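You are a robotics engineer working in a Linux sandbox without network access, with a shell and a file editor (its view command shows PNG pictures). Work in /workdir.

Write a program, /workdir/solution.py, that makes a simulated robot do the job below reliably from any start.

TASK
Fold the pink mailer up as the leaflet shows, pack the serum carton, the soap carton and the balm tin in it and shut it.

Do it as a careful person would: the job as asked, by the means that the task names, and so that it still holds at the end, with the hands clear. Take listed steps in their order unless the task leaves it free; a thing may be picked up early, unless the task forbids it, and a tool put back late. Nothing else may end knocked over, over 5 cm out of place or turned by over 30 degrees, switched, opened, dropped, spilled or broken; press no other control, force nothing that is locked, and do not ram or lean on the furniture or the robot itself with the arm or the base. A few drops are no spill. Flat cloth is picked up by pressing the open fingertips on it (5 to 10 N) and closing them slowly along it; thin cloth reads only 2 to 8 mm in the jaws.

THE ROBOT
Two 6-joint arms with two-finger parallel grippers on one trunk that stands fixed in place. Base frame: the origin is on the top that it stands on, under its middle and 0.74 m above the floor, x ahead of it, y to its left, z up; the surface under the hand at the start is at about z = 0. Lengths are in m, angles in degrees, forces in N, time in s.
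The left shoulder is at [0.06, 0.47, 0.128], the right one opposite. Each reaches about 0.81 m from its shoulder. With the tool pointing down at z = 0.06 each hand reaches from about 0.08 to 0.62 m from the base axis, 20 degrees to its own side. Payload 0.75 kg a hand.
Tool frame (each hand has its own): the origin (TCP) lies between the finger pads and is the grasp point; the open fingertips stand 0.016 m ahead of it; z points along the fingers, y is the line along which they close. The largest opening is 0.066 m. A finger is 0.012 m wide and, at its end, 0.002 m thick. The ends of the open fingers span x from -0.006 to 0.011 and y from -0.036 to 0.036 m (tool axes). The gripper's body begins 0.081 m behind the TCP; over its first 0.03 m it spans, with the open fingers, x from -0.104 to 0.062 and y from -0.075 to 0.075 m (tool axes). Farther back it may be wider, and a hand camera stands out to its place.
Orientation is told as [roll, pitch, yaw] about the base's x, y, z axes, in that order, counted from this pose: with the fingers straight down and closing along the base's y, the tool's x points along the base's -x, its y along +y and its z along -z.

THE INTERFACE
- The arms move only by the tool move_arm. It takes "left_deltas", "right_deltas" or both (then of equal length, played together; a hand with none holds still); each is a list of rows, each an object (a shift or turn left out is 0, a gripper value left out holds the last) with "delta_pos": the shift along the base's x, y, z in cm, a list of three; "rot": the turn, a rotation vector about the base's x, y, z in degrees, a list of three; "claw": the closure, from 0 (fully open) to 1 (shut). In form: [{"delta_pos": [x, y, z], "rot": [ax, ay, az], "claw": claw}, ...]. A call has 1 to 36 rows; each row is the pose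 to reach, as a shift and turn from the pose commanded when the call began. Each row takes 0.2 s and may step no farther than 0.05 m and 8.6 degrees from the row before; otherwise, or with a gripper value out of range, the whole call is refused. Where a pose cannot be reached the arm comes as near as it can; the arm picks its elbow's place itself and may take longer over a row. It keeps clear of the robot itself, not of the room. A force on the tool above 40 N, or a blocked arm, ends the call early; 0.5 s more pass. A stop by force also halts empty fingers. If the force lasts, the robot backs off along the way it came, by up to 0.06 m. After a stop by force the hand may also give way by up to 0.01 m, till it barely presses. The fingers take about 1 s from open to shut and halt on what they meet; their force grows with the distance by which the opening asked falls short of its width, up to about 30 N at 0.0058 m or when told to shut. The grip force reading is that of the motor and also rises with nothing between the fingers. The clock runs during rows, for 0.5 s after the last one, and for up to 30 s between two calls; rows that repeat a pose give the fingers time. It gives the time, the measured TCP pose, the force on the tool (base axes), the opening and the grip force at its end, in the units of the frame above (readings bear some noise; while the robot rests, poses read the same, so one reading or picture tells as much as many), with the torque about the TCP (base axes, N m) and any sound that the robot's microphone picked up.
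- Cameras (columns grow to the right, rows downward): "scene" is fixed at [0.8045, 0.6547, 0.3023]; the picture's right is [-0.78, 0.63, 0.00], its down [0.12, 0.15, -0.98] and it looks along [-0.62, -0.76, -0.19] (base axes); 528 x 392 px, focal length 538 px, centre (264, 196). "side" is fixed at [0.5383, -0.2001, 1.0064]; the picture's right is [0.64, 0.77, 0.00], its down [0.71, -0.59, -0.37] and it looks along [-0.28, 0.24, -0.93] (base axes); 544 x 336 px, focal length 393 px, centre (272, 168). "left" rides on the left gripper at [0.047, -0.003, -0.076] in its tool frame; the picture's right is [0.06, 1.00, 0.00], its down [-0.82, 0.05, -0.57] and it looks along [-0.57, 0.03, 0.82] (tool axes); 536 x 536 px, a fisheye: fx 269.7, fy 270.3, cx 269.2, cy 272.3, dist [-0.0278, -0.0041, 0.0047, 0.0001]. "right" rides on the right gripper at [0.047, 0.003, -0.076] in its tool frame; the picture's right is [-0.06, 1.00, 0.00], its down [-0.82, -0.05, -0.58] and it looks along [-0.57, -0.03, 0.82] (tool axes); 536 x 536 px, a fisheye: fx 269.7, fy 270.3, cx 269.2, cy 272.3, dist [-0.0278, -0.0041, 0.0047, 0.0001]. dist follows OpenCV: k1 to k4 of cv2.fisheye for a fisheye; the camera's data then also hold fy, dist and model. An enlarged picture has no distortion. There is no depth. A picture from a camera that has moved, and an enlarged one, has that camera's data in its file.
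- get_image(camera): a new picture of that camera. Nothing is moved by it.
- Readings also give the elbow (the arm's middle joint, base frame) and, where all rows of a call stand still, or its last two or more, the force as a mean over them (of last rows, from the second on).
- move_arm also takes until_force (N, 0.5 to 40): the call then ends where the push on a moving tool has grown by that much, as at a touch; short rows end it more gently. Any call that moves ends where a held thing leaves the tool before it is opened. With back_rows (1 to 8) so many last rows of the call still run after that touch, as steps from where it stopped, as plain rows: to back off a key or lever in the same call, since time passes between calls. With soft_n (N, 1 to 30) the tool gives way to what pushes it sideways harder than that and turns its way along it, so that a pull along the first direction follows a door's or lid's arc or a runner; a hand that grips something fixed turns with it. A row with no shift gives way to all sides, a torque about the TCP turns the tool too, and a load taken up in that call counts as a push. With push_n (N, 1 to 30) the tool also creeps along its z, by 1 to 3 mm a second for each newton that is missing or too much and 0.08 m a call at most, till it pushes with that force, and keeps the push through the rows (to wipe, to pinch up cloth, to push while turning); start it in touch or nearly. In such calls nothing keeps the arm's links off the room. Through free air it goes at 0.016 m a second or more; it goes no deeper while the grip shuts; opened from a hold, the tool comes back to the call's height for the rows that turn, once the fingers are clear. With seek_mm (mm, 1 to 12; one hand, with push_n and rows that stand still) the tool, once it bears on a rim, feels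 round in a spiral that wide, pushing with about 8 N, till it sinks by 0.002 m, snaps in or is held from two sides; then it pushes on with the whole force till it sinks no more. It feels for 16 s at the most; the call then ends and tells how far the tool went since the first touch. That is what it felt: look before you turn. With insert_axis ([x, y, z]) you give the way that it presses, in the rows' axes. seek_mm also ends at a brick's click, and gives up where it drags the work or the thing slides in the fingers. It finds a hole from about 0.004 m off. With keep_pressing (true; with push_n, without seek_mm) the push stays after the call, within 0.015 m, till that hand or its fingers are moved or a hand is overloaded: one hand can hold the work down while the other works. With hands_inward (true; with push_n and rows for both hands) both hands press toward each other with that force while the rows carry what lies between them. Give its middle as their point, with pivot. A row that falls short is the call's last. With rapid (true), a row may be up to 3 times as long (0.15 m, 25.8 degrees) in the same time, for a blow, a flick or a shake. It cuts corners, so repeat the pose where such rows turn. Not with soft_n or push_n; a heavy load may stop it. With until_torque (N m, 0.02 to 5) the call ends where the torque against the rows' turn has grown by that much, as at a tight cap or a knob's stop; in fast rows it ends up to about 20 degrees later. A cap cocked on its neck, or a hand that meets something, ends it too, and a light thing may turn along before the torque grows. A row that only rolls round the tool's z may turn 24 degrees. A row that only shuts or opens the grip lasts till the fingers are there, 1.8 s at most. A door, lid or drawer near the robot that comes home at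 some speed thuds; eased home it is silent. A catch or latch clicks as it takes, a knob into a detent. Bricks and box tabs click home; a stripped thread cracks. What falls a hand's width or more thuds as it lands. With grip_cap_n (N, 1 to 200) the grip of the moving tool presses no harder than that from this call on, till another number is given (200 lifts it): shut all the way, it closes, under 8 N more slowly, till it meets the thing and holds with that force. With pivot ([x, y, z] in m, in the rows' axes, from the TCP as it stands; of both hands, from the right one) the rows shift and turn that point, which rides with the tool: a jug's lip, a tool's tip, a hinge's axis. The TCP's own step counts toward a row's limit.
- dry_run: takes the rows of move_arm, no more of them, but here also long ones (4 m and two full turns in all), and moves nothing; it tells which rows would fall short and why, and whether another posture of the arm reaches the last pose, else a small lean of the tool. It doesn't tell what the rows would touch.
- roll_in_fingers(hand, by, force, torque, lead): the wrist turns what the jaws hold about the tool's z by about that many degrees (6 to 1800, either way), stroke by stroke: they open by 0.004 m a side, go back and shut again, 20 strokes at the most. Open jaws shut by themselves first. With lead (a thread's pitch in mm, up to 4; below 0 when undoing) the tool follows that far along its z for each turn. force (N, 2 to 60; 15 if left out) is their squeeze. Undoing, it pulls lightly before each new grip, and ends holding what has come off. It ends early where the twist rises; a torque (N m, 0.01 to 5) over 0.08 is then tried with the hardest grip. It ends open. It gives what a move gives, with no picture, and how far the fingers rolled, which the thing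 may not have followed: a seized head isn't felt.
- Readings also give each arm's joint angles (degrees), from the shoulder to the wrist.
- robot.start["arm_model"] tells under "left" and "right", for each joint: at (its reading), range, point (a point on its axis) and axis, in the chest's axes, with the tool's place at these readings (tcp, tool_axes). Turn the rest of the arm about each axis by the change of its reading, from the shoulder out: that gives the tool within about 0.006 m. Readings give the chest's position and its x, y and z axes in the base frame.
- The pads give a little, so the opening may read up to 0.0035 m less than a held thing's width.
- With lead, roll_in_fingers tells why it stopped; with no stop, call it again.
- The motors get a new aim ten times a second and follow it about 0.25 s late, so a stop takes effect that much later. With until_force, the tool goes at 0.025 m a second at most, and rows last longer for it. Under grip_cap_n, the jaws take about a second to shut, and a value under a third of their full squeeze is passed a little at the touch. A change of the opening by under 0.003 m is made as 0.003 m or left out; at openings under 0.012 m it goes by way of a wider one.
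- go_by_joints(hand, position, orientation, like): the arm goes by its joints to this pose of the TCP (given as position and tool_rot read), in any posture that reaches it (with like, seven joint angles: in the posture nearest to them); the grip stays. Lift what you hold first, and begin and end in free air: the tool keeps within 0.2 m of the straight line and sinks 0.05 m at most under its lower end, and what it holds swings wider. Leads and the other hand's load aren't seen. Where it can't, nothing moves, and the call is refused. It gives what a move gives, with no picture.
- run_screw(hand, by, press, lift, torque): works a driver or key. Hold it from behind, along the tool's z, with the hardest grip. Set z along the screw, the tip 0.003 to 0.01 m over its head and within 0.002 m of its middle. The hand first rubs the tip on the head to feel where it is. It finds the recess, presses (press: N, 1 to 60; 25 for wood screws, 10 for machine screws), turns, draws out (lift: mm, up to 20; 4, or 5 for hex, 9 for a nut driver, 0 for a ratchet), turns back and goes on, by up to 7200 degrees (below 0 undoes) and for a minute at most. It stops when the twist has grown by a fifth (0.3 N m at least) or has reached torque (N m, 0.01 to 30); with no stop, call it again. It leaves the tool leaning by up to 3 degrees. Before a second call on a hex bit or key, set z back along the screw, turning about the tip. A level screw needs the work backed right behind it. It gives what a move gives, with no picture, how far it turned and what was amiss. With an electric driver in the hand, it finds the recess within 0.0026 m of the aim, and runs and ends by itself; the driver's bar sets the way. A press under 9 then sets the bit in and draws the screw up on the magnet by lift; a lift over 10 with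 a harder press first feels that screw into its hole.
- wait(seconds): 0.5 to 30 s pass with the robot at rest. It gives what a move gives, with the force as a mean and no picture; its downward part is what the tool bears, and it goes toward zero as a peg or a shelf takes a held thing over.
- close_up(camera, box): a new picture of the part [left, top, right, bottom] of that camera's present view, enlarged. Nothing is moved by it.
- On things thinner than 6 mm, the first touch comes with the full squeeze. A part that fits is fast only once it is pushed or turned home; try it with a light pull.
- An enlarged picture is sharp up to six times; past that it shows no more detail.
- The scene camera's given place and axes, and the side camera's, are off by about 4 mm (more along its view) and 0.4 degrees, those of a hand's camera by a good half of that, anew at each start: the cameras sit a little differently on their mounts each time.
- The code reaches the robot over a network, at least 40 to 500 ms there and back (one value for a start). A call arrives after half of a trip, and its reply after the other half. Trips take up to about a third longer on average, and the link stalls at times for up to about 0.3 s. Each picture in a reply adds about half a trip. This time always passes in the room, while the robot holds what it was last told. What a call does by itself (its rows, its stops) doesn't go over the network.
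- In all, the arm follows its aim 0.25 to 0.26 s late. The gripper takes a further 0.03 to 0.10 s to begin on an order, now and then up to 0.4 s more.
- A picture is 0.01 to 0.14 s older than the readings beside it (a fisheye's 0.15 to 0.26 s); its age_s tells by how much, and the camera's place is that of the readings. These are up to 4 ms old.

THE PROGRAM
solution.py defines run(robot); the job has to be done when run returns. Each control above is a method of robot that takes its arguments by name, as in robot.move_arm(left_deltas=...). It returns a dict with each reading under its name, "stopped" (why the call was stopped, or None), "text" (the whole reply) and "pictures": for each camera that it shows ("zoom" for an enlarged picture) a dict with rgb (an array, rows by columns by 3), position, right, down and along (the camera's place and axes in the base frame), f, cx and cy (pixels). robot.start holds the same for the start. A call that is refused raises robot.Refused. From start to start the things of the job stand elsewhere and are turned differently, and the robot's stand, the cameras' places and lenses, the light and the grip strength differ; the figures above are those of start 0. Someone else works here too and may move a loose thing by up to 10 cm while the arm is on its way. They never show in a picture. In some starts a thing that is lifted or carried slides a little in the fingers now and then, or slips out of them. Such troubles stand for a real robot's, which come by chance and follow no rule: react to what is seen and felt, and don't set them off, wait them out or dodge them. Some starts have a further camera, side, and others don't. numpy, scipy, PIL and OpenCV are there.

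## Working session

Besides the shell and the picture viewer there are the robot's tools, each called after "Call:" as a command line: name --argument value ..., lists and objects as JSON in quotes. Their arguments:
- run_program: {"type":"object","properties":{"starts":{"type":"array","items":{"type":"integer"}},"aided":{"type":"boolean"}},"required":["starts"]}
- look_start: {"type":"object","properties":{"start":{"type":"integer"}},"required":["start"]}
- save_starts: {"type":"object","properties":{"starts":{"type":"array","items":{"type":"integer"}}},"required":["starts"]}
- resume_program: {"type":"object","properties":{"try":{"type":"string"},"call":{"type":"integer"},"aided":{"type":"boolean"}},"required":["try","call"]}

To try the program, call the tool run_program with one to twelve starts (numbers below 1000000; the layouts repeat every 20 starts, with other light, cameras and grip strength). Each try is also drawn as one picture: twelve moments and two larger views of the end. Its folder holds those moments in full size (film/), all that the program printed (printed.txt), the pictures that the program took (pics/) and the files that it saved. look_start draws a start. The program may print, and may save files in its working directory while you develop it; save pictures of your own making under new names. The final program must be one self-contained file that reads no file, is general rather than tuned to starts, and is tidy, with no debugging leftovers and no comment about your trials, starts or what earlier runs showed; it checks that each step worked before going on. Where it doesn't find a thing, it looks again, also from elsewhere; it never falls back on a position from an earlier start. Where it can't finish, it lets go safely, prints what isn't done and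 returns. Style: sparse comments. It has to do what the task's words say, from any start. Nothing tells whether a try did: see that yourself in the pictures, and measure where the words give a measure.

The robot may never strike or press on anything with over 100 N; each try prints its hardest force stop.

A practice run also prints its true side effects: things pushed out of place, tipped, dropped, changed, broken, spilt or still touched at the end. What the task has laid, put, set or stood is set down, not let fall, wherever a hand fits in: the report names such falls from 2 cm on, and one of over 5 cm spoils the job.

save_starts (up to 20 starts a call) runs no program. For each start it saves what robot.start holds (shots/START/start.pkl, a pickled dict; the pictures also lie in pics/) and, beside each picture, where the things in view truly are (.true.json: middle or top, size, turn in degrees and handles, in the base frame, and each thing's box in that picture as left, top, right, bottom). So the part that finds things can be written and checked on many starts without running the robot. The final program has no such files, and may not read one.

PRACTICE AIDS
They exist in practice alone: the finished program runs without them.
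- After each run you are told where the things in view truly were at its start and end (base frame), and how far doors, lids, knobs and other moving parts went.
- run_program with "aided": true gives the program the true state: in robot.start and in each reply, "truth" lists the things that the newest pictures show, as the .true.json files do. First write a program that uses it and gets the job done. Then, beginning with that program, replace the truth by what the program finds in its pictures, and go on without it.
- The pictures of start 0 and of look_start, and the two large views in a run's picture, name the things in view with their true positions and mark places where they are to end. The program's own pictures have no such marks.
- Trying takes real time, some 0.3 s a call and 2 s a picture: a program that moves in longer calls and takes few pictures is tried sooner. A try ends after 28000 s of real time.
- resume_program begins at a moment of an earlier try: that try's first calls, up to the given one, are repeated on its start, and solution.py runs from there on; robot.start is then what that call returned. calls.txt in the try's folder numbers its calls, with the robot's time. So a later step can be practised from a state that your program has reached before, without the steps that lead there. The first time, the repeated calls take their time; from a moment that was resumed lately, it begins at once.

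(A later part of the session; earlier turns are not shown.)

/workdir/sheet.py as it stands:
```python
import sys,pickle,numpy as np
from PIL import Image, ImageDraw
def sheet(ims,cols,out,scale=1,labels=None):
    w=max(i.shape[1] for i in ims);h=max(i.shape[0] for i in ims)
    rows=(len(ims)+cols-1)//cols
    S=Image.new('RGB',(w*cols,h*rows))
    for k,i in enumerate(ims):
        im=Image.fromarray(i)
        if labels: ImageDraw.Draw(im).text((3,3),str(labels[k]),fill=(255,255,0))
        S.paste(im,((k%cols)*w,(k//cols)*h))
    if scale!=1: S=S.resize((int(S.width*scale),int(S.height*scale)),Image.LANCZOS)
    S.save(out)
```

Call:
run_program --starts '[4]' --aided true

```text
start 4: the program ran to its end; ended at 35 s after 21 calls; force stops 0; side effects: mailer is still touched; picture: runs/021_start4/film.png
truly, at the start (base frame, m): pink mailer middle [0.277, -0.128, 0.002], turned 93.0 degrees; serum carton middle [0.198, 0.23, 0.024], turned 88.0 degrees; pink mailer inside top [0.273, -0.128, 0.003], turned 93.0 degrees; soap carton middle [0.268, 0.228, 0.02], turned 81.0 degrees; balm tin middle [0.341, 0.213, 0.02], turned 85.0 degrees; pink mailer right outer wall middle [0.27, 0.001, 0.002], turned to -0.0 degrees (shut 90.0, open 0.0); pink mailer right front ear middle [0.358, -0.001, 0.002], turned to -0.0 degrees (shut 90.0, open 0.0); pink mailer front wall middle [0.366, -0.122, 0.002], turned to 0.0 degrees (shut 90.0, open 0.0); pink mailer right wall top middle [0.268, 0.035, 0.002], turned to 0.0 degrees (shut 90.0, open 0.0); pink mailer right back ear middle [0.182, -0.012, 0.002], turned to 0.0 degrees (shut 90.0, open 0.0); pink mailer back wall middle [0.188, -0.133, 0.002], turned to -0.0 degrees (shut 90.0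, open 0.0); pink mailer right inner wall middle [0.266, 0.068, 0.002], turned to 0.0 degrees (shut 90.0, open 0.0); order board middle [0.27, 0.224, 0.005], turned 85.0 degrees; pink mailer left outer wall middle [0.285, -0.256, 0.002], turned to -0.0 degrees (shut 90.0, open 0.0); pink mailer right lid wing middle [0.093, -0.029, 0.002], turned to 0.0 degrees (shut 90.0, open 0.0); pink mailer left front ear middle [0.373, -0.243, 0.002], turned to -0.0 degrees (shut 90.0, open 0.0)
truly, at the end (base frame, m): pink mailer middle [0.275, -0.128, 0.002], turned 92.0 degrees; serum carton middle [0.198, 0.23, 0.024], turned 88.0 degrees; pink mailer inside top [0.271, -0.128, 0.003], turned 92.0 degrees; soap carton middle [0.268, 0.228, 0.02], turned 81.0 degrees; balm tin middle [0.341, 0.213, 0.02], turned 85.0 degrees; pink mailer right outer wall middle [0.27, 0.001, 0.002], turned to 0.0 degrees (shut 90.0, open 0.0); pink mailer right back ear middle [0.182, -0.01, 0.002], turned to 0.0 degrees (shut 90.0, open 0.0); pink mailer back wall middle [0.185, -0.132, 0.002], turned to 0.0 degrees (shut 90.0, open 0.0); pink mailer front wall middle [0.364, -0.125, 0.002], turned to 0.0 degrees (shut 90.0, open 0.0); pink mailer right wall top middle [0.268, 0.035, 0.002], turned to -0.0 degrees (shut 90.0, open 0.0); pink mailer left front ear middle [0.367, -0.246, 0.002], turned to -0.0 degrees (shut 90.0, open 0.0); pink mailer right front ear middle [0.358, -0.004, 0.002], turned to 0.0 degrees (shut 90.0, open 0.0); pink mailer right inner wall middle [0.267, 0.068, 0.002], turned to -0.0 degrees (shut 90.0, open 0.0); pink mailer left outer wall middle [0.279, -0.257, 0.002], turned to 0.2 degrees (shut 90.0, open 0.0); pink mailer right lid wing middle [0.092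, -0.025, 0.002], turned to 0.0 degrees (shut 90.0, open 0.0); pink mailer lid middle [0.097, -0.135, 0.002], turned to -0.0 degrees (shut 90.0, open 0.0)
truly, parts that move: pink mailer right outer wall turns from 90 (shut) to 0 (open) degrees: -0 at the start, -0 to -0 on the way, 0 at the end; pink mailer right front ear turns from 90 (shut) to 0 (open) degrees: -0 at the start, -0 to -0 on the way, 0 at the end; pink mailer front wall turns from 90 (shut) to 0 (open) degrees: 0 at the start, 0 to 0.3 on the way, 0 at the end; pink mailer right wall top turns from 90 (shut) to 0 (open) degrees: 0 at the start, 0 to 0 on the way, -0 at the end; pink mailer right back ear turns from 90 (shut) to 0 (open) degrees: 0 at the start, 0 to 0 on the way, 0 at the end; pink mailer back wall turns from 90 (shut) to 0 (open) degrees: -0 at the start, -0 to -0 on the way, 0 at the end; pink mailer right inner wall turns from 90 (shut) to 0 (open) degrees: 0 at the start, 0 to 0 on the way, -0 at the end; pink mailer left outer wall turns from 90 (shut) to 0 (open) degrees: -0 at the start, -0 to 0.2 on the way, 0.2 at the end
land left 1.2 [ 0.7 -0.9  8.9]; 10 pinned [ 277.  -127.2    3.4] z2 t0 
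land right 2.7 [-0.2 -0.5  9.8]; 18 bite [ 275.  -128.     2.2] z2 t0 
19 4 [ 274.8 -128.     2. ] z2 t0 
21 lifted [ 274.8 -128.     2. ] z2 t0 
MARK state.pkl 21
```

```bash
cd /workdir; ls; ls dev runs | head -100; cat mk; cat dev/LIB
```

```text
__pycache__
dev
mk
ortho.py
pics
runs
sheet.py
shots
solution.py
start0
v
z
dev:
LIB
an2.py
base.py
cal1.py
cal2.py
cal2g.py
calib.py
devx.py
e1.py
e10.py
e11.py
e2.py
e3.py
e4.py
e5.py
e6.py
e7.py
e8.py
e9.py
f1.py
job.py
kin.py
model.py
rig.py
t.py
tools.py
vision.py

runs:
002_start0
003_start17
004_start1
004_start2
004_start4
005_start4
006_start4
007_start4
008_start4
009_start4
010_start4
011_start4
012_start4
013_start4
014_start4
015_start4
016_start4
017_start4
018_start4
019_start4
020_start4
021_start4
#!/bin/bash
# usage: mk main.py [state run dir]
cd /workdir/dev; cat $(cat LIB) > ../solution.py
if [ -n "$2" ]; then python3 -c "
import base64,glob;print('import base64\nSTATE=pickle.loads(base64.b64decode(%r))'%base64.b64encode(open(sorted(glob.glob('/workdir/runs/$2'))[-1]+'/${3:-state.pkl}','rb').read()))" >> ../solution.py; fi
cat $1 >> ../solution.py; python3 -m py_compile ../solution.py; date
base.py kin.py rig.py model.py vision.py calib.py job.py devx.py
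```

```bash
cd /workdir; cat dev/base.py dev/kin.py dev/rig.py
```

```text
import pickle, time
import cv2
import numpy as np
from scipy import ndimage as ndi
from scipy.optimize import least_squares
from scipy.spatial.transform import Rotation

HANDS = ('left', 'right')
SIDE = {'left': 1, 'right': -1}
DOWN = np.diag([-1., 1., -1.])
UP = np.array([0., 0., 1.])


def vec(*a): return np.array(a, float)
def unit(v): return v / np.linalg.norm(v)
def sin(a): return np.sin(np.radians(a))
def cos(a): return np.cos(np.radians(a))
def atan(y, x): return np.degrees(np.arctan2(y, x))
def wrap(a): return (a + 180) % 360 - 180
def rv(v): return cv2.Rodrigues(np.radians(np.array(v, float)))[0]
def vr(R): return np.degrees(Rotation.from_matrix(R).as_rotvec())
def Rx(a): return np.array([[1, 0, 0], [0, cos(a), -sin(a)], [0, sin(a), cos(a)]])
def Ry(a): return np.array([[cos(a), 0, sin(a)], [0, 1, 0], [-sin(a), 0, cos(a)]])
def Rz(a): return np.array([[cos(a), -sin(a), 0], [sin(a), cos(a), 0], [0, 0, 1]])
def rpy(a): return Rz(a[2]) @ Ry(a[1]) @ Rx(a[0]) @ DOWN


def ori(heading, lean, spin=0):
    """Fingers leaning from straight down toward heading; with no spin they close level."""
    return Rz(heading) @ Ry(-lean) @ Rz(spin) @ DOWN


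# ---------------------------------------------------------------- arms (lengths in mm)

ELBOW = vec(59.55, 0, 300)
FORE, HAND = 300., 199.8
TIP = vec(3.5, 0, 16)   # between the fingertips, in the tool's frame


def shoulder(h): return vec(60, 470 * SIDE[h], 128)


def chain(h, q):
    m, p = -SIDE[h], shoulder(h)
    R = Rz(m * q[0])
    axes = [m * UP, R[:, 1], R[:, 1]]
    R = R @ Ry(q[1])
    elbow = p + R @ ELBOW
    R = R @ Ry(q[2])
    wrist = elbow + R[:, 2] * FORE
    axes.append(m * R[:, 2])
    R = R @ Rz(m * q[3])
    axes.append(R[:, 1])
    R = R @ Ry(q[4]) @ Rz(m * q[5])
    axes.append(m * R[:, 2])
    return wrist + R[:, 2] * HAND, R, np.array([p, p, elbow, elbow, wrist, wrist]), np.array(axes)


def fk(h, q): return chain(h, q)[:2]


def ik(h, p, R):
    m, upper, bend = -SIDE[h], np.linalg.norm(ELBOW), atan(ELBOW[0], ELBOW[2])
    w = p - R[:, 2] * HAND - shoulder(h)
    a, r = atan(w[1], w[0]), np.hypot(w[0], w[1])
    e = np.degrees(np.arccos(np.clip((w @ w - upper ** 2 - FORE ** 2) / (2 * upper * FORE), -1, 1)))
    s = atan(r, w[2]) - atan(FORE * sin(e), upper + FORE * cos(e))
    W = (Rz(a) @ Ry(s + e)).T @ R
    return vec(m * a, s - bend, e + bend, m * atan(W[1, 2], W[0, 2]),
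               atan(np.hypot(W[0, 2], W[1, 2]), W[2, 2]), m * atan(W[2, 1], -W[2, 0]))


def margin(h, p, R):
    """Degrees left before the pose runs into a joint limit, a stretched arm or a straight wrist."""
    q = ik(h, p, R)
    return min(q[2] - 22, 170 - q[2], 66 - q[1], q[1] + 100, 122 - q[4], q[4] - 12, 168 - abs(q[5]), 150 - abs(q[3]))


def droop(h, q, push=np.zeros(3)):
    """Each joint's sag under the arm's weight and its push, and half the width of its friction band."""
    p, R, P, A = chain(h, q)
    masses = [((P[1] + P[2]) / 2, .8, 2), ((P[2] + P[4]) / 2, .75, 3), (P[4] + R @ [-20, 0, 100], .8, 6)]
    load = vec(*[sum(np.cross(c - P[j], -.0098 * m * UP) @ A[j] for c, m, n in masses if j < n) for j in range(6)])
    pushed = (np.cross(p + R @ TIP - P, push / 1000) * A).sum(1)
    return ((load - pushed) * [.25, .155, .195, .55, .4, .5],
            vec(.26, .2, .55, .2, .12, .35) + abs(load) * [0, .07, 0, .2, .4, 0])


class Stuck(Exception):
    pass


class Arm:
    def __init__(self, name):
        self.name = name
        self.offset = np.zeros(6)   # true joint angles less their readings
        self.mount = np.zeros(6)    # the hand camera's shift and turn on its mount
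        self.way = np.zeros(6)      # which way each joint last moved, -1 to 1
        self.trim = np.zeros(6)
        self.push = np.zeros(3)     # the force that it is to bear on the work with
        self.low = 0.               # how much lower than reckoned its fingertips are
        self.claw = 0.
        self.sent = self.aim = None


class Rig:
    """Moves both fingertip points to true poses, making up for joint offsets, sag and friction."""

    def __init__(self, robot):
        self.robot, self.reply = robot, robot.start
        self.arms = {h: Arm(h) for h in HANDS}
        self.log = [('start', {}, robot.start)]
        for h in HANDS:
            self.resync(h)

    def call(self, name, **args):
        reply = getattr(self.robot, name)(**args)
        if 'left_position' in reply:
            self.reply = reply
        self.log.append((name, args, reply))
        return reply

    def read(self, h):
        return 1000 * vec(*self.reply[h + '_position']), rpy(self.reply[h + '_tool_rot'])

    def joints(self, h): return ik(h, *self.read(h))
    def width(self, h): return 1000 * self.reply[h + '_grip_width']
    def force(self, h): return vec(*self.reply[h + '_wrist_force'])

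    def pose(self, h):
        p, R = fk(h, self.joints(h) + self.arms[h].offset)
        return p + R @ TIP - self.arms[h].low * UP, R

    def wanted(self, h, p, R): return ik(h, p - R @ TIP + self.arms[h].low * UP, R) - self.arms[h].offset

    def resync(self, h):
        arm = self.arms[h]
        arm.sent, arm.aim, arm.trim = self.read(h), self.pose(h), np.zeros(6)

    def jump(self, h, p, R):
        """Goes through free air by the joints, which also makes the commanded pose known."""
        arm = self.arms[h]
        at, turn = fk(h, self.wanted(h, p, R))
        angles = Rotation.from_matrix(turn @ DOWN).as_euler('xyz', degrees=True)
        self.call('go_by_joints', hand=h, position=(at / 1000).tolist(), orientation=angles.tolist())
        arm.sent, arm.aim, arm.trim = (at, turn), (p, R), np.zeros(6)

    @staticmethod
    def divided(paths, now, step, turn):
        poses = {h: [] for h in paths}
        for i in range(max(map(len, paths.values()))):
            to = {h: (*path[min(i, len(path) - 1)], now[h][2])[:3] for h, path in paths.items()}
            spin = {h: vr(to[h][1] @ now[h][1].T) for h in paths}
            n = max(max(np.linalg.norm(to[h][0] - now[h][0]) / step, np.linalg.norm(spin[h]) / turn) for h in paths)
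            n = max(1, int(np.ceil(n - 1e-6)))
            for h in paths:
                poses[h] += [(now[h][0] + (to[h][0] - now[h][0]) * k / n, rv(spin[h] * k / n) @ now[h][1], to[h][2])
                             for k in range(1, n + 1)]
            now = to
        return poses

    def send(self, rows, **options):
        rows = self.divided(rows, {h: (*self.arms[h].sent, 0) for h in rows}, 48, 8.4)
        for i in range(0, len(next(iter(rows.values()))), 36):
            deltas = {}
            for h, poses in rows.items():
                p0, R0 = self.arms[h].sent
                deltas[h + '_deltas'] = [{'delta_pos': ((p - p0) / 10).tolist(), 'rot': vr(R @ R0.T).tolist(),
                                          'claw': float(claw)} for p, R, claw in poses[i:i + 36]]
                self.arms[h].sent = poses[i:i + 36][-1][:2]
            reply = self.call('move_arm', **deltas, **options)
            if reply['stopped'] or 'measured one' in reply['text']:
                print('STOP', reply['t'], reply['stopped'], reply['text'][:200] if not reply['stopped'] else '')
                for h in rows:
                    self.resync(h)
                return False
        return True

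    def go(self, step=25., turn=6., hold=0, options={}, **paths):
        """Each path lists (point, axes) or (point, axes, claw); the hands pass their points together."""
        poses = self.divided(paths, {h: (*self.arms[h].aim, self.arms[h].claw) for h in paths}, step, turn)
        rows = {}
        for h in paths:
            arm, last, rows[h] = self.arms[h], self.joints(h), []
            for p, R, claw in poses[h]:
                q = self.wanted(h, p, R)
                if margin(h, p - R @ TIP, R) < -3:
                    raise Stuck('the %s hand cannot reach %s %s' % (h, p.round(), q.round()))
                sag, band = droop(h, q, arm.push)
                arm.way = np.clip(arm.way + (q - last) / .12, -1, 1)
                rows[h].append((*fk(h, q - sag + arm.way * band * .9 + arm.trim), claw))
                last = q
            rows[h] += rows[h][-1:] * hold
            arm.aim, arm.claw = (p, R), claw
        return self.send(rows, **options)

    def travel(self, step=35., hold=0, **paths):
        """Like go, but the hands turn the way round that their joints allow."""
        fine = {h: [] for h in paths}
        now = {h: (*self.arms[h].aim, self.arms[h].claw) for h in paths}
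        for i in range(max(map(len, paths.values()))):
            to = {h: (*path[min(i, len(path) - 1)], now[h][2])[:3] for h, path in paths.items()}
            ends = {h: [ik(h, p - R @ TIP, R) for p, R, _ in (now[h], to[h])] for h in paths}
            n = max(max(np.linalg.norm(to[h][0] - now[h][0]) / step, abs(b - a).max() / 7) for h, (a, b) in ends.items())
            for h, (a, b) in ends.items():
                for t in np.linspace(0, 1, int(n) + 2)[1:]:
                    p, R = now[h][0] + t * (to[h][0] - now[h][0]), to[h][1]
                    if abs(a - b)[[3, 5]].max() > 60 and t < 1:
                        R = fk(h, a + t * (b - a))[1]
                    elif t < 1:
                        R = rv(vr(R @ now[h][1].T) * t) @ now[h][1]
                    fine[h].append((p, R, to[h][2]))
            now = to
        return self.go(step=45, turn=8, hold=hold, **fine)

    def relax(self, h):
        """Aims at where the hand is, so that it rests there without pressing."""
        arm = self.arms[h]
        arm.aim, arm.push, arm.way = self.pose(h), np.zeros(3), np.zeros(6)
        self.go(**{h: [arm.aim]})

    def miss(self, h): return self.pose(h)[0] - self.arms[h].aim[0]

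    def settle(self, *hands, tolerance=.8, tries=3):
        """Works the last few millimetres off in free air."""
        for _ in range(tries):
            rows = {}
            for h in hands:
                arm = self.arms[h]
                if np.linalg.norm(self.miss(h)) > tolerance:
                    q = self.wanted(h, *arm.aim)
                    error = q - self.joints(h)
                    error[abs(error) < [.04, .04, .05, .15, .1, .5]] = 0
                    sag, band = droop(h, q, arm.push)
                    onward = error * arm.way > .8 * abs(error)
                    arm.trim = np.clip(arm.trim + error * np.where(onward, 1, .4), -1, 1)
                    arm.way = np.where(error != 0, np.sign(error), arm.way)
                    rows[h] = [(*fk(h, q - sag + arm.way * band * .9 + arm.trim), arm.claw)]
            if rows:
                self.send(rows)

    def camera(self, picture, name):
        """The picture with its camera's place in mm, corrected for a hand's calibration."""
        view = dict(picture, position=1000 * picture['position'], axes=np.c_[picture['right'], picture['down'], picture['along']])
        view['axes'] = Rotation.from_matrix(view['axes']).as_matrix()
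        view['name'] = name
        if name in HANDS:
            p, R = self.read(name)
            view['joints'] = self.joints(name)
            view['seat'] = R.T @ (view['position'] - p), R.T @ view['axes']
            view['position'], view['axes'] = seated(view, self.arms[name].offset, self.arms[name].mount)
        return view

    def look(self, name):
        return self.camera(self.call('get_image', camera=name)['pictures'][name], name)


def seated(view, offset, mount):
    p, R = fk(view['name'], view['joints'] + offset)
    return p + R @ (view['seat'][0] + mount[:3]), R @ rv(mount[3:]) @ view['seat'][1]
```

```bash
cd /workdir; cat dev/model.py dev/job.py dev/devx.py dev/f1.py; cat dev/tools.py
```

```text
# ---------------------------------------------------------------- the mailer
# Its frame: the middle of its floor, u toward the front wall, v to the left of that, z up.

CARD = 3.


def both_sides(points): return vec(*points, *[(u, -v) for u, v in points[::-1]])


def blank():
    """Panels by name: (parent, hinge point, hinge axis, outline on the flat blank)."""
    ear = vec((62.3, 94.5), (62.3, 146.3), (66.3, 150.3), (102.4, 150.3), (115.6, 125.8), (118.2, 94.5))
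    wing = vec((-122.8, 87.8), (-123.6, 94.6), (-126.4, 102.6), (-133.2, 112.6), (-142, 120.6), (-154, 128.6),
               (-171.6, 138.8), (-209.6, 138.8), (-227.2, 87.8))
    inner = both_sides([(165.5, 56.4), (225.2, 53.6), (225.2, 42.4), (228, 40.6), (228, 21.8), (225.2, 20)])[:, ::-1]
    panels = {
        'floor': (None, None, None, both_sides([(59, 98), (-59, 98)])),
        'front': ('floor', (59, 0), (0, -1), both_sides([(109.6, 2), (114.5, 9), (120.3, 10.7), (120.3, 95), (59, 95)])),
        'back': ('floor', (-59, 0), (0, 1), both_sides([(-59, 95), (-119.7, 95)])),
        'lid': ('back', (-119.7, 0), (0, 1), both_sides([(-119.7, 87.8), (-234, 87.8)])),
        'tuck': ('lid', (-234, 0), (0, 1),
                 both_sides([(-234, 82.4), (-269, 82.4), (-277, 81), (-283.3, 76.5), (-287.7, 70), (-289.2, 62)]))}
    for s in (1, -1):
        panels['front ear', s] = 'front', (0, 94.5 * s), (s, 0), ear * [1, s]
        panels['back ear', s] = 'back', (0, 94.5 * s), (s, 0), ear * [-1, s]
        panels['outer', s] = 'floor', (0, 98 * s), (s, 0), both_sides([(98 * s, 60.4), (159.5 * s, 60.4)])[:, ::-1]
        panels['top', s] = ('outer', s), (0, 159.5 * s), (s, 0), both_sides([(159.5 * s, 56.6), (165.5 * s, 56.4)])[:, ::-1]
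        panels['inner', s] = ('top', s), (0, 165.5 * s), (s, 0), inner * [1, s]
        panels['wing', s] = 'lid', (0, 87.8 * s), (s, 0), wing * [1, s]
    return panels


PANELS = blank()
SLOTS = [vec((18.4, 89.7), (43.6, 89.7), (43.6, 94.5), (18.4, 94.5)) * [a, b] for a in (1, -1) for b in (1, -1)]


def placed(place):
    """The mailer's frame from (x, y, heading)."""
    return vec(place[0], place[1], 0), Rz(place[2])


def frames(angles, floor=(np.zeros(3), np.eye(3))):
    out = {'floor': floor}
    for name, (parent, point, axis, _) in PANELS.items():
        if parent:
            (p, R), hinge, turn = out[parent], vec(*point, CARD / 2), rv(vec(*axis, 0) * angles.get(name, 0.))
            out[name] = p + R @ (hinge - turn @ hinge), R @ turn
    return out




# ---------------------------------------------------------------- handling

OPEN = 66.


def other(h): return HANDS[h == 'left']
def claw_for(width): return float(np.clip(1 - width / OPEN, 0, 1))


def by_lower_tip(point, R, width=OPEN):
    """The pose that brings the lower of the two fingertips to this point."""
    return point + R[:, 1] * np.sign(R[2, 1]) * width / 2, R, claw_for(width)


class Hands:
    """Moves given in the mailer's frame."""

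    def __init__(self, rig, place):
        self.rig, self.place, self.angles = rig, place, {}

    def world(self, paths):
        p, R = placed(self.place)
        return {h: [(p + R @ at, R @ turn, *claw) for at, turn, *claw in path] for h, path in paths.items()}

    def local(self, at, turn):
        p, R = placed(self.place)
        return R.T @ (at - p), R.T @ turn

    def aim(self, h): return self.local(*self.rig.arms[h].aim)

    def go(self, step=25., turn=6., hold=0, options={}, **paths):
        return self.rig.go(step, turn, hold, options, **self.world(paths))

    def travel(self, hold=0, **paths):
        return self.rig.travel(hold=hold, **self.world(paths))

    def rise(self, h, z):
        self.rig.arms[h].push = np.zeros(3)
        at, R = self.aim(h)
        self.go(step=8, **{h: [(at + 4 * UP, R)]})
        self.go(**{h: [(vec(at[0], at[1], max(z, at[2] + 4)), R)]})

    def land(self, h, at, R, claw, start=70):
        """Comes down on what lies at this pose, and learns the fingertips' height from the touch."""
        arm = self.rig.arms[h]
        self.travel(**{h: [(at + start * UP, R, claw)]})
        self.go(step=15, **{h: [(at + 14 * UP, R), (at + 7 * UP, R)]})
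        self.rig.settle(h, tries=2)
        self.go(step=2.5, **{h: [(at - UP, R)]})
        arm.push = -5 * UP
        self.go(**{h: [(at - UP, R)]})
        arm.low += self.rig.pose(h)[0][2] - at[2]
        print('land', h, round(arm.low, 1), self.rig.force(h), end='; ')

    def pin(self, h, u, v, width=OPEN, lean=40, force=16):
        """Holds the mailer down with both fingertips."""
        R, at = ori(-90 * SIDE[h], lean), vec(u, v, CARD + 5 * sin(lean))
        self.land(h, at, R, claw_for(width))
        self.rig.arms[h].push = -force * UP
        self.go(**{h: [(at, R)]})

    def lift(self, h, hinge, out, length, spin, angle, bite=8):
        """Raises a flat panel by the friction of one fingertip on its edge, till the crease takes a set."""
        R, width = ori(atan(-out[1], -out[0]), 7, spin), OPEN - 2 * (4 + bite)
        def at(a, r, z=0.): return by_lower_tip(hinge + r * (out * cos(a) + UP * sin(a)) + z * UP, R, width)
        self.land(h, *by_lower_tip(hinge + (length + 4) * out, R))
        self.rig.relax(h)
        self.go(hold=4, **{h: [(*self.aim(h), claw_for(width))]})
        self.tell('bite')
        self.go(step=4, **{h: [at(a, length - bite, 1.4) for a in np.r_[1, 2, 4]]})
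        self.tell('4')
        self.go(step=4, **{h: [at(a, length - bite, 1.4) for a in np.r_[7:angle:4]]})
        self.go(step=6, **{h: [at(angle - 4, length + 14)]})

    def fold(self, h, hinge, out, length, spin, angle, dwell=5, lean=35):
        """Gets a fingertip under a raised panel and pushes it over."""
        R = ori(atan(-out[1], -out[0]), lean, spin)
        def at(a, r): return by_lower_tip(hinge + (r * cos(a) + 1.5 * sin(a)) * out + (1.5 + r * sin(a) - 1.5 * cos(a)) * UP, R)
        self.go(step=15, **{h: [at(40, length + 28), at(8, length + 18)]})
        self.go(step=7, hold=dwell, **{h: [at(a, length - 13) for a in np.linspace(10, angle, 19)]})
        self.tell('pressed')
        self.go(step=10, **{h: [at(a, length - 13) for a in np.linspace(angle, 75, 8)] + [at(70, length + 20)]})
np.set_printoptions(suppress=True,linewidth=200,precision=1)
SHORT={'front wall':'front','back wall':'back','lid':'lid'}
for _w,_s in (('left',-1),('right',1)):
    for _a,_b in (('front ear','front ear'),('back ear','back ear'),('outer wall','outer'),('wall top','top'),('inner wall','inner'),('lid wing','wing')): SHORT[_w+' '+_a]=(_b,_s)
def truth(r): return {t['name'].replace('pink mailer ',''):t for t in r.get('truth',[])}
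def tangles(r): return {SHORT.get(k,'tuck' if 'tuck' in k or 'flap' in k else k):t['now'] for k,t in truth(r).items() if 'now' in t}
def sname(k): return k if isinstance(k,str) else ''.join(w[:2] for w in k[0].split())+'+-'[k[1]<0]
def tplace(T):
    c=np.array(T['pink mailer']['centre'])[:2]*1000; a=wrap(2*(T['pink mailer']['yaw']-90))/2
    loc={'front wall':(59,0),'back wall':(-59,0),'left outer wall':(0,-98),'right outer wall':(0,98)}
    A=np.array([(0,0)]+[loc[k] for k in loc if k in T]); B=np.array([c]+[np.array(T[k]['pivot'][:2])*1000 for k in loc if k in T])
    return least_squares(lambda x:np.r_[(A@Rz(x[2])[:2,:2].T+x[:2]-B).ravel(),(x[2]-a)*1.0],[*c,a]).x
def tell(rig,tag=''):
    r=rig.log[-1][2]; T=truth(r); m=T.get('pink mailer')
    print(len(rig.log)-1,tag,'%s z%d t%d'%(tplace(T).round(1),m['centre'][2]*1000,m['tilt']) if m else '',' '.join('%s=%.1f'%(sname(k),v) for k,v in sorted(tangles(r).items(),key=lambda kv:sname(kv[0])) if abs(v)>0.45))
def save(rig,**extra):
    pickle.dump(rig.log,open('log.pkl','wb'))
    pickle.dump(dict(arms={h:vars(a) for h,a in rig.arms.items()},calls=len(rig.log)-1,**extra),open('state.pkl','wb'))
def restore(rig,state):
    for h,a in state['arms'].items(): vars(rig.arms[h]).update(a)
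    return state
def zoom(rig,cam,X,half):
    v=SCENE(rig,cam); u=project(v,X); H,Wd=v['rgb'].shape[:2]
    r=half*v['f']/((X-v['position'])@v['axes'][:,2]); r=max(r,H/12); a=r*Wd/H
    u=np.clip(u,[a,r],[Wd-a,H-r])
    z=rig.call('close_up',camera=cam,box=[float(u[0]-a),float(u[1]-r),float(u[0]+a),float(u[1]+r)])
    return rig.camera(z['pictures']['zoom'],cam)
def begin(robot,fresh=False):
    rig=Rig(robot); restore(rig,STATE)
    if fresh:
        for h in HANDS: rig.arms[h].claw=0; rig.jump(h,*PARK[h])
    return rig
def lowest(rig,h):
    p,R=rig.pose(h); w=rig.width(h)/2
    return min((p+R@[a,b,0])[2] for a in (-5,5) for b in (-w-1,w+1))

_cams={}
def SCENE(rig,cam):
    if cam not in _cams:
        _cams[cam]=rig.camera(rig.log[0][2]['pictures'][cam],cam) if cam in rig.log[0][2].get('pictures',{}) else rig.look(cam)
    return _cams[cam]
def _tell(self,tag=''): tell(self.rig,tag)
Hands.tell=_tell
def tlocate(job,look=True):
    if look: job.rig.look('scene')
    job.rig.call('wait',seconds=.5) if 'pink mailer' not in truth(job.rig.log[-1][2]) else None
    t=tplace(truth(job.rig.log[-1][2])); job.place=t+job.gauge
def start_job(robot,fresh=False):
    rig=begin(robot,fresh); job=Hands(rig,STATE['place']); job.gauge=STATE.get('gauge'); job.angles=STATE.get('angles',{})
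    if job.gauge is None: job.gauge=STATE['place']-tplace(truth(robot.start)); rig.arms['right'].low=2.7; rig.arms['left'].low=1.
    return rig,job
def mark(job,name='state.pkl'):
    rig=job.rig
    pickle.dump(dict(arms={h:vars(a) for h,a in rig.arms.items()},calls=len(rig.log)-1,place=job.place,gauge=job.gauge,angles=job.angles),open(name,'wb')); print('MARK',name,len(rig.log)-1)
def run(robot):
    rig,job=start_job(robot,True)
    try:
        job.pin('left',-30,55,30); tlocate(job); job.tell('pinned')
        a=('right',vec(59,-35,0),vec(1,0,0),61.3,90)
        job.lift(*a,70); job.tell('lifted')
        if tangles(rig.reply).get('front',0)<10: return
        job.fold(*a,165); job.tell('front'); job.rise('right',110); mark(job,'s1.pkl')
        for h in ('right','left'):
            s=SIDE[h]
            job.rise(h,80); job.rise(other(h),80)
            if h=='left': job.travel(right=[(vec(-55,-120,120),ori(90,40))])
            job.pin(other(h),-55,-60*s); tlocate(job); job.tell('pinned')
            a=(h,vec(-85,94.5*s,0),vec(0,s,0),55.8,90*s)
            job.lift(*a,70); job.tell('lifted')
            job.fold(*a,175); job.tell('ear'); job.rise(h,110)
            a=(h,vec(0,162.5*s,0),vec(0,s,0),62.7,90*s)
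            job.lift(*a,110); job.tell('lifted'); job.rise(h,110)
        rig.look('scene'); job.tell()
    finally: mark(job); pickle.dump(rig.log,open('log.pkl','wb'))
import sys,glob,json,os
from PIL import Image, ImageDraw
_d=os.path.dirname(os.path.abspath(__file__))
for _f in open(_d+'/LIB').read().split(): exec(compile(open(_d+'/'+_f).read(),_f,'exec'))
sys.path.insert(0,_d+'/..')
from sheet import sheet
def rundir(pat): return sorted(glob.glob('/workdir/runs/'+pat))[-1]
def load(pat,f='log.pkl'): return pickle.load(open(rundir(pat)+'/'+f,'rb'))
def dense(P,step=4.):
    out=[]
    for a,b in zip(P,np.roll(P,-1,0)):
        n=max(1,int(np.linalg.norm(b-a)/step)); out+=[a+(b-a)*k/n for k in range(n)]
    return np.array(out)
def overlay(c,place,q={},scale=1,gain=1.0):
    im=cv2.resize(np.clip(c['rgb']*gain,0,255).astype(np.uint8),None,fx=scale,fy=scale,interpolation=cv2.INTER_CUBIC)
    F=frames(q,placed(place))
    for n,P in [(n,v[3]) for n,v in PANELS.items()]+[('floor',s) for s in SLOTS]:
        P=dense(P); X=F[n][0]+np.c_[P,np.full(len(P),CARD/2)]@F[n][1].T
        uv=project(c,X)*scale-0.5
        if np.abs(uv).max()<5000: cv2.polylines(im,[np.round(uv*16).astype(np.int32)],True,(0,255,0),1,cv2.LINE_AA,4)
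    return im
class Fake:
    def __init__(s,start): s.start=start
def zooms(pat,cols=4,scale=.75,gain=1.5,kind='zoom',pick=None):
    fs=[f for f in sorted(glob.glob(rundir(pat)+'/pics/*'+kind+'.png')) if '/000_' not in f]
    if pick is not None: fs=[fs[i] for i in pick]
    sheet([np.clip(np.array(Image.open(f))[...,:3]*gain,0,255).astype(np.uint8) for f in fs],min(cols,len(fs)),'/workdir/v/a.png',scale,[os.path.basename(f)[:-4] for f in fs])
def trace(pat,h,a,b,state='state.pkl',low=None):
    log=load(pat); S=load(pat,state); rig=Rig(Fake(log[0][2])); restore(rig,S)
    if low is not None: rig.arms[h].low=low
    pl=None
    for i,(n,args,r) in enumerate(log):
        T=truth(r)
        if 'pink mailer' in T: pl=tplace(T)+S['gauge']
        if a<=i<=b and 'left_position' in r:
            rig.reply=r; p,R=rig.pose(h); P,M=placed(pl); w=rig.width(h)
            tips=sorted([M.T@(p+s*R[:,1]*w/2-P) for s in (1,-1)],key=lambda x:x[2])
            print(i,n[:4],len(args.get(h+'_deltas',[])),tips[0],tips[1],rig.force(h),'%.0f'%w,' '.join('%s=%.1f'%(sname(k),v) for k,v in tangles(r).items() if abs(v)>.45))
def commands(log,h,sent=None):
    """(index, list of commanded joint rows, actual joints, reply) for each move"""
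    rd=lambda r:(1000*vec(*r[h+'_position']),rpy(r[h+'_tool_rot']))
    sent=sent or rd(log[0][2]); out=[]
    for i,(n,a,r) in enumerate(log):
        if n=='go_by_joints' and a['hand']==h:
            sent=(1000*vec(*a['position']),rpy(a['orientation'])); out.append((i,[ik(h,*sent)],ik(h,*rd(r)),r))
        if n=='move_arm' and a.get(h+'_deltas'):
            rows=[(sent[0]+10*vec(*d['delta_pos']),rv(d['rot'])@sent[1]) for d in a[h+'_deltas']]; sent=rows[-1]
            out.append((i,[ik(h,*x) for x in rows],ik(h,*rd(r)),r))
            if r['stopped'] or 'measured one' in r['text']: sent=rd(r)
    return out
```

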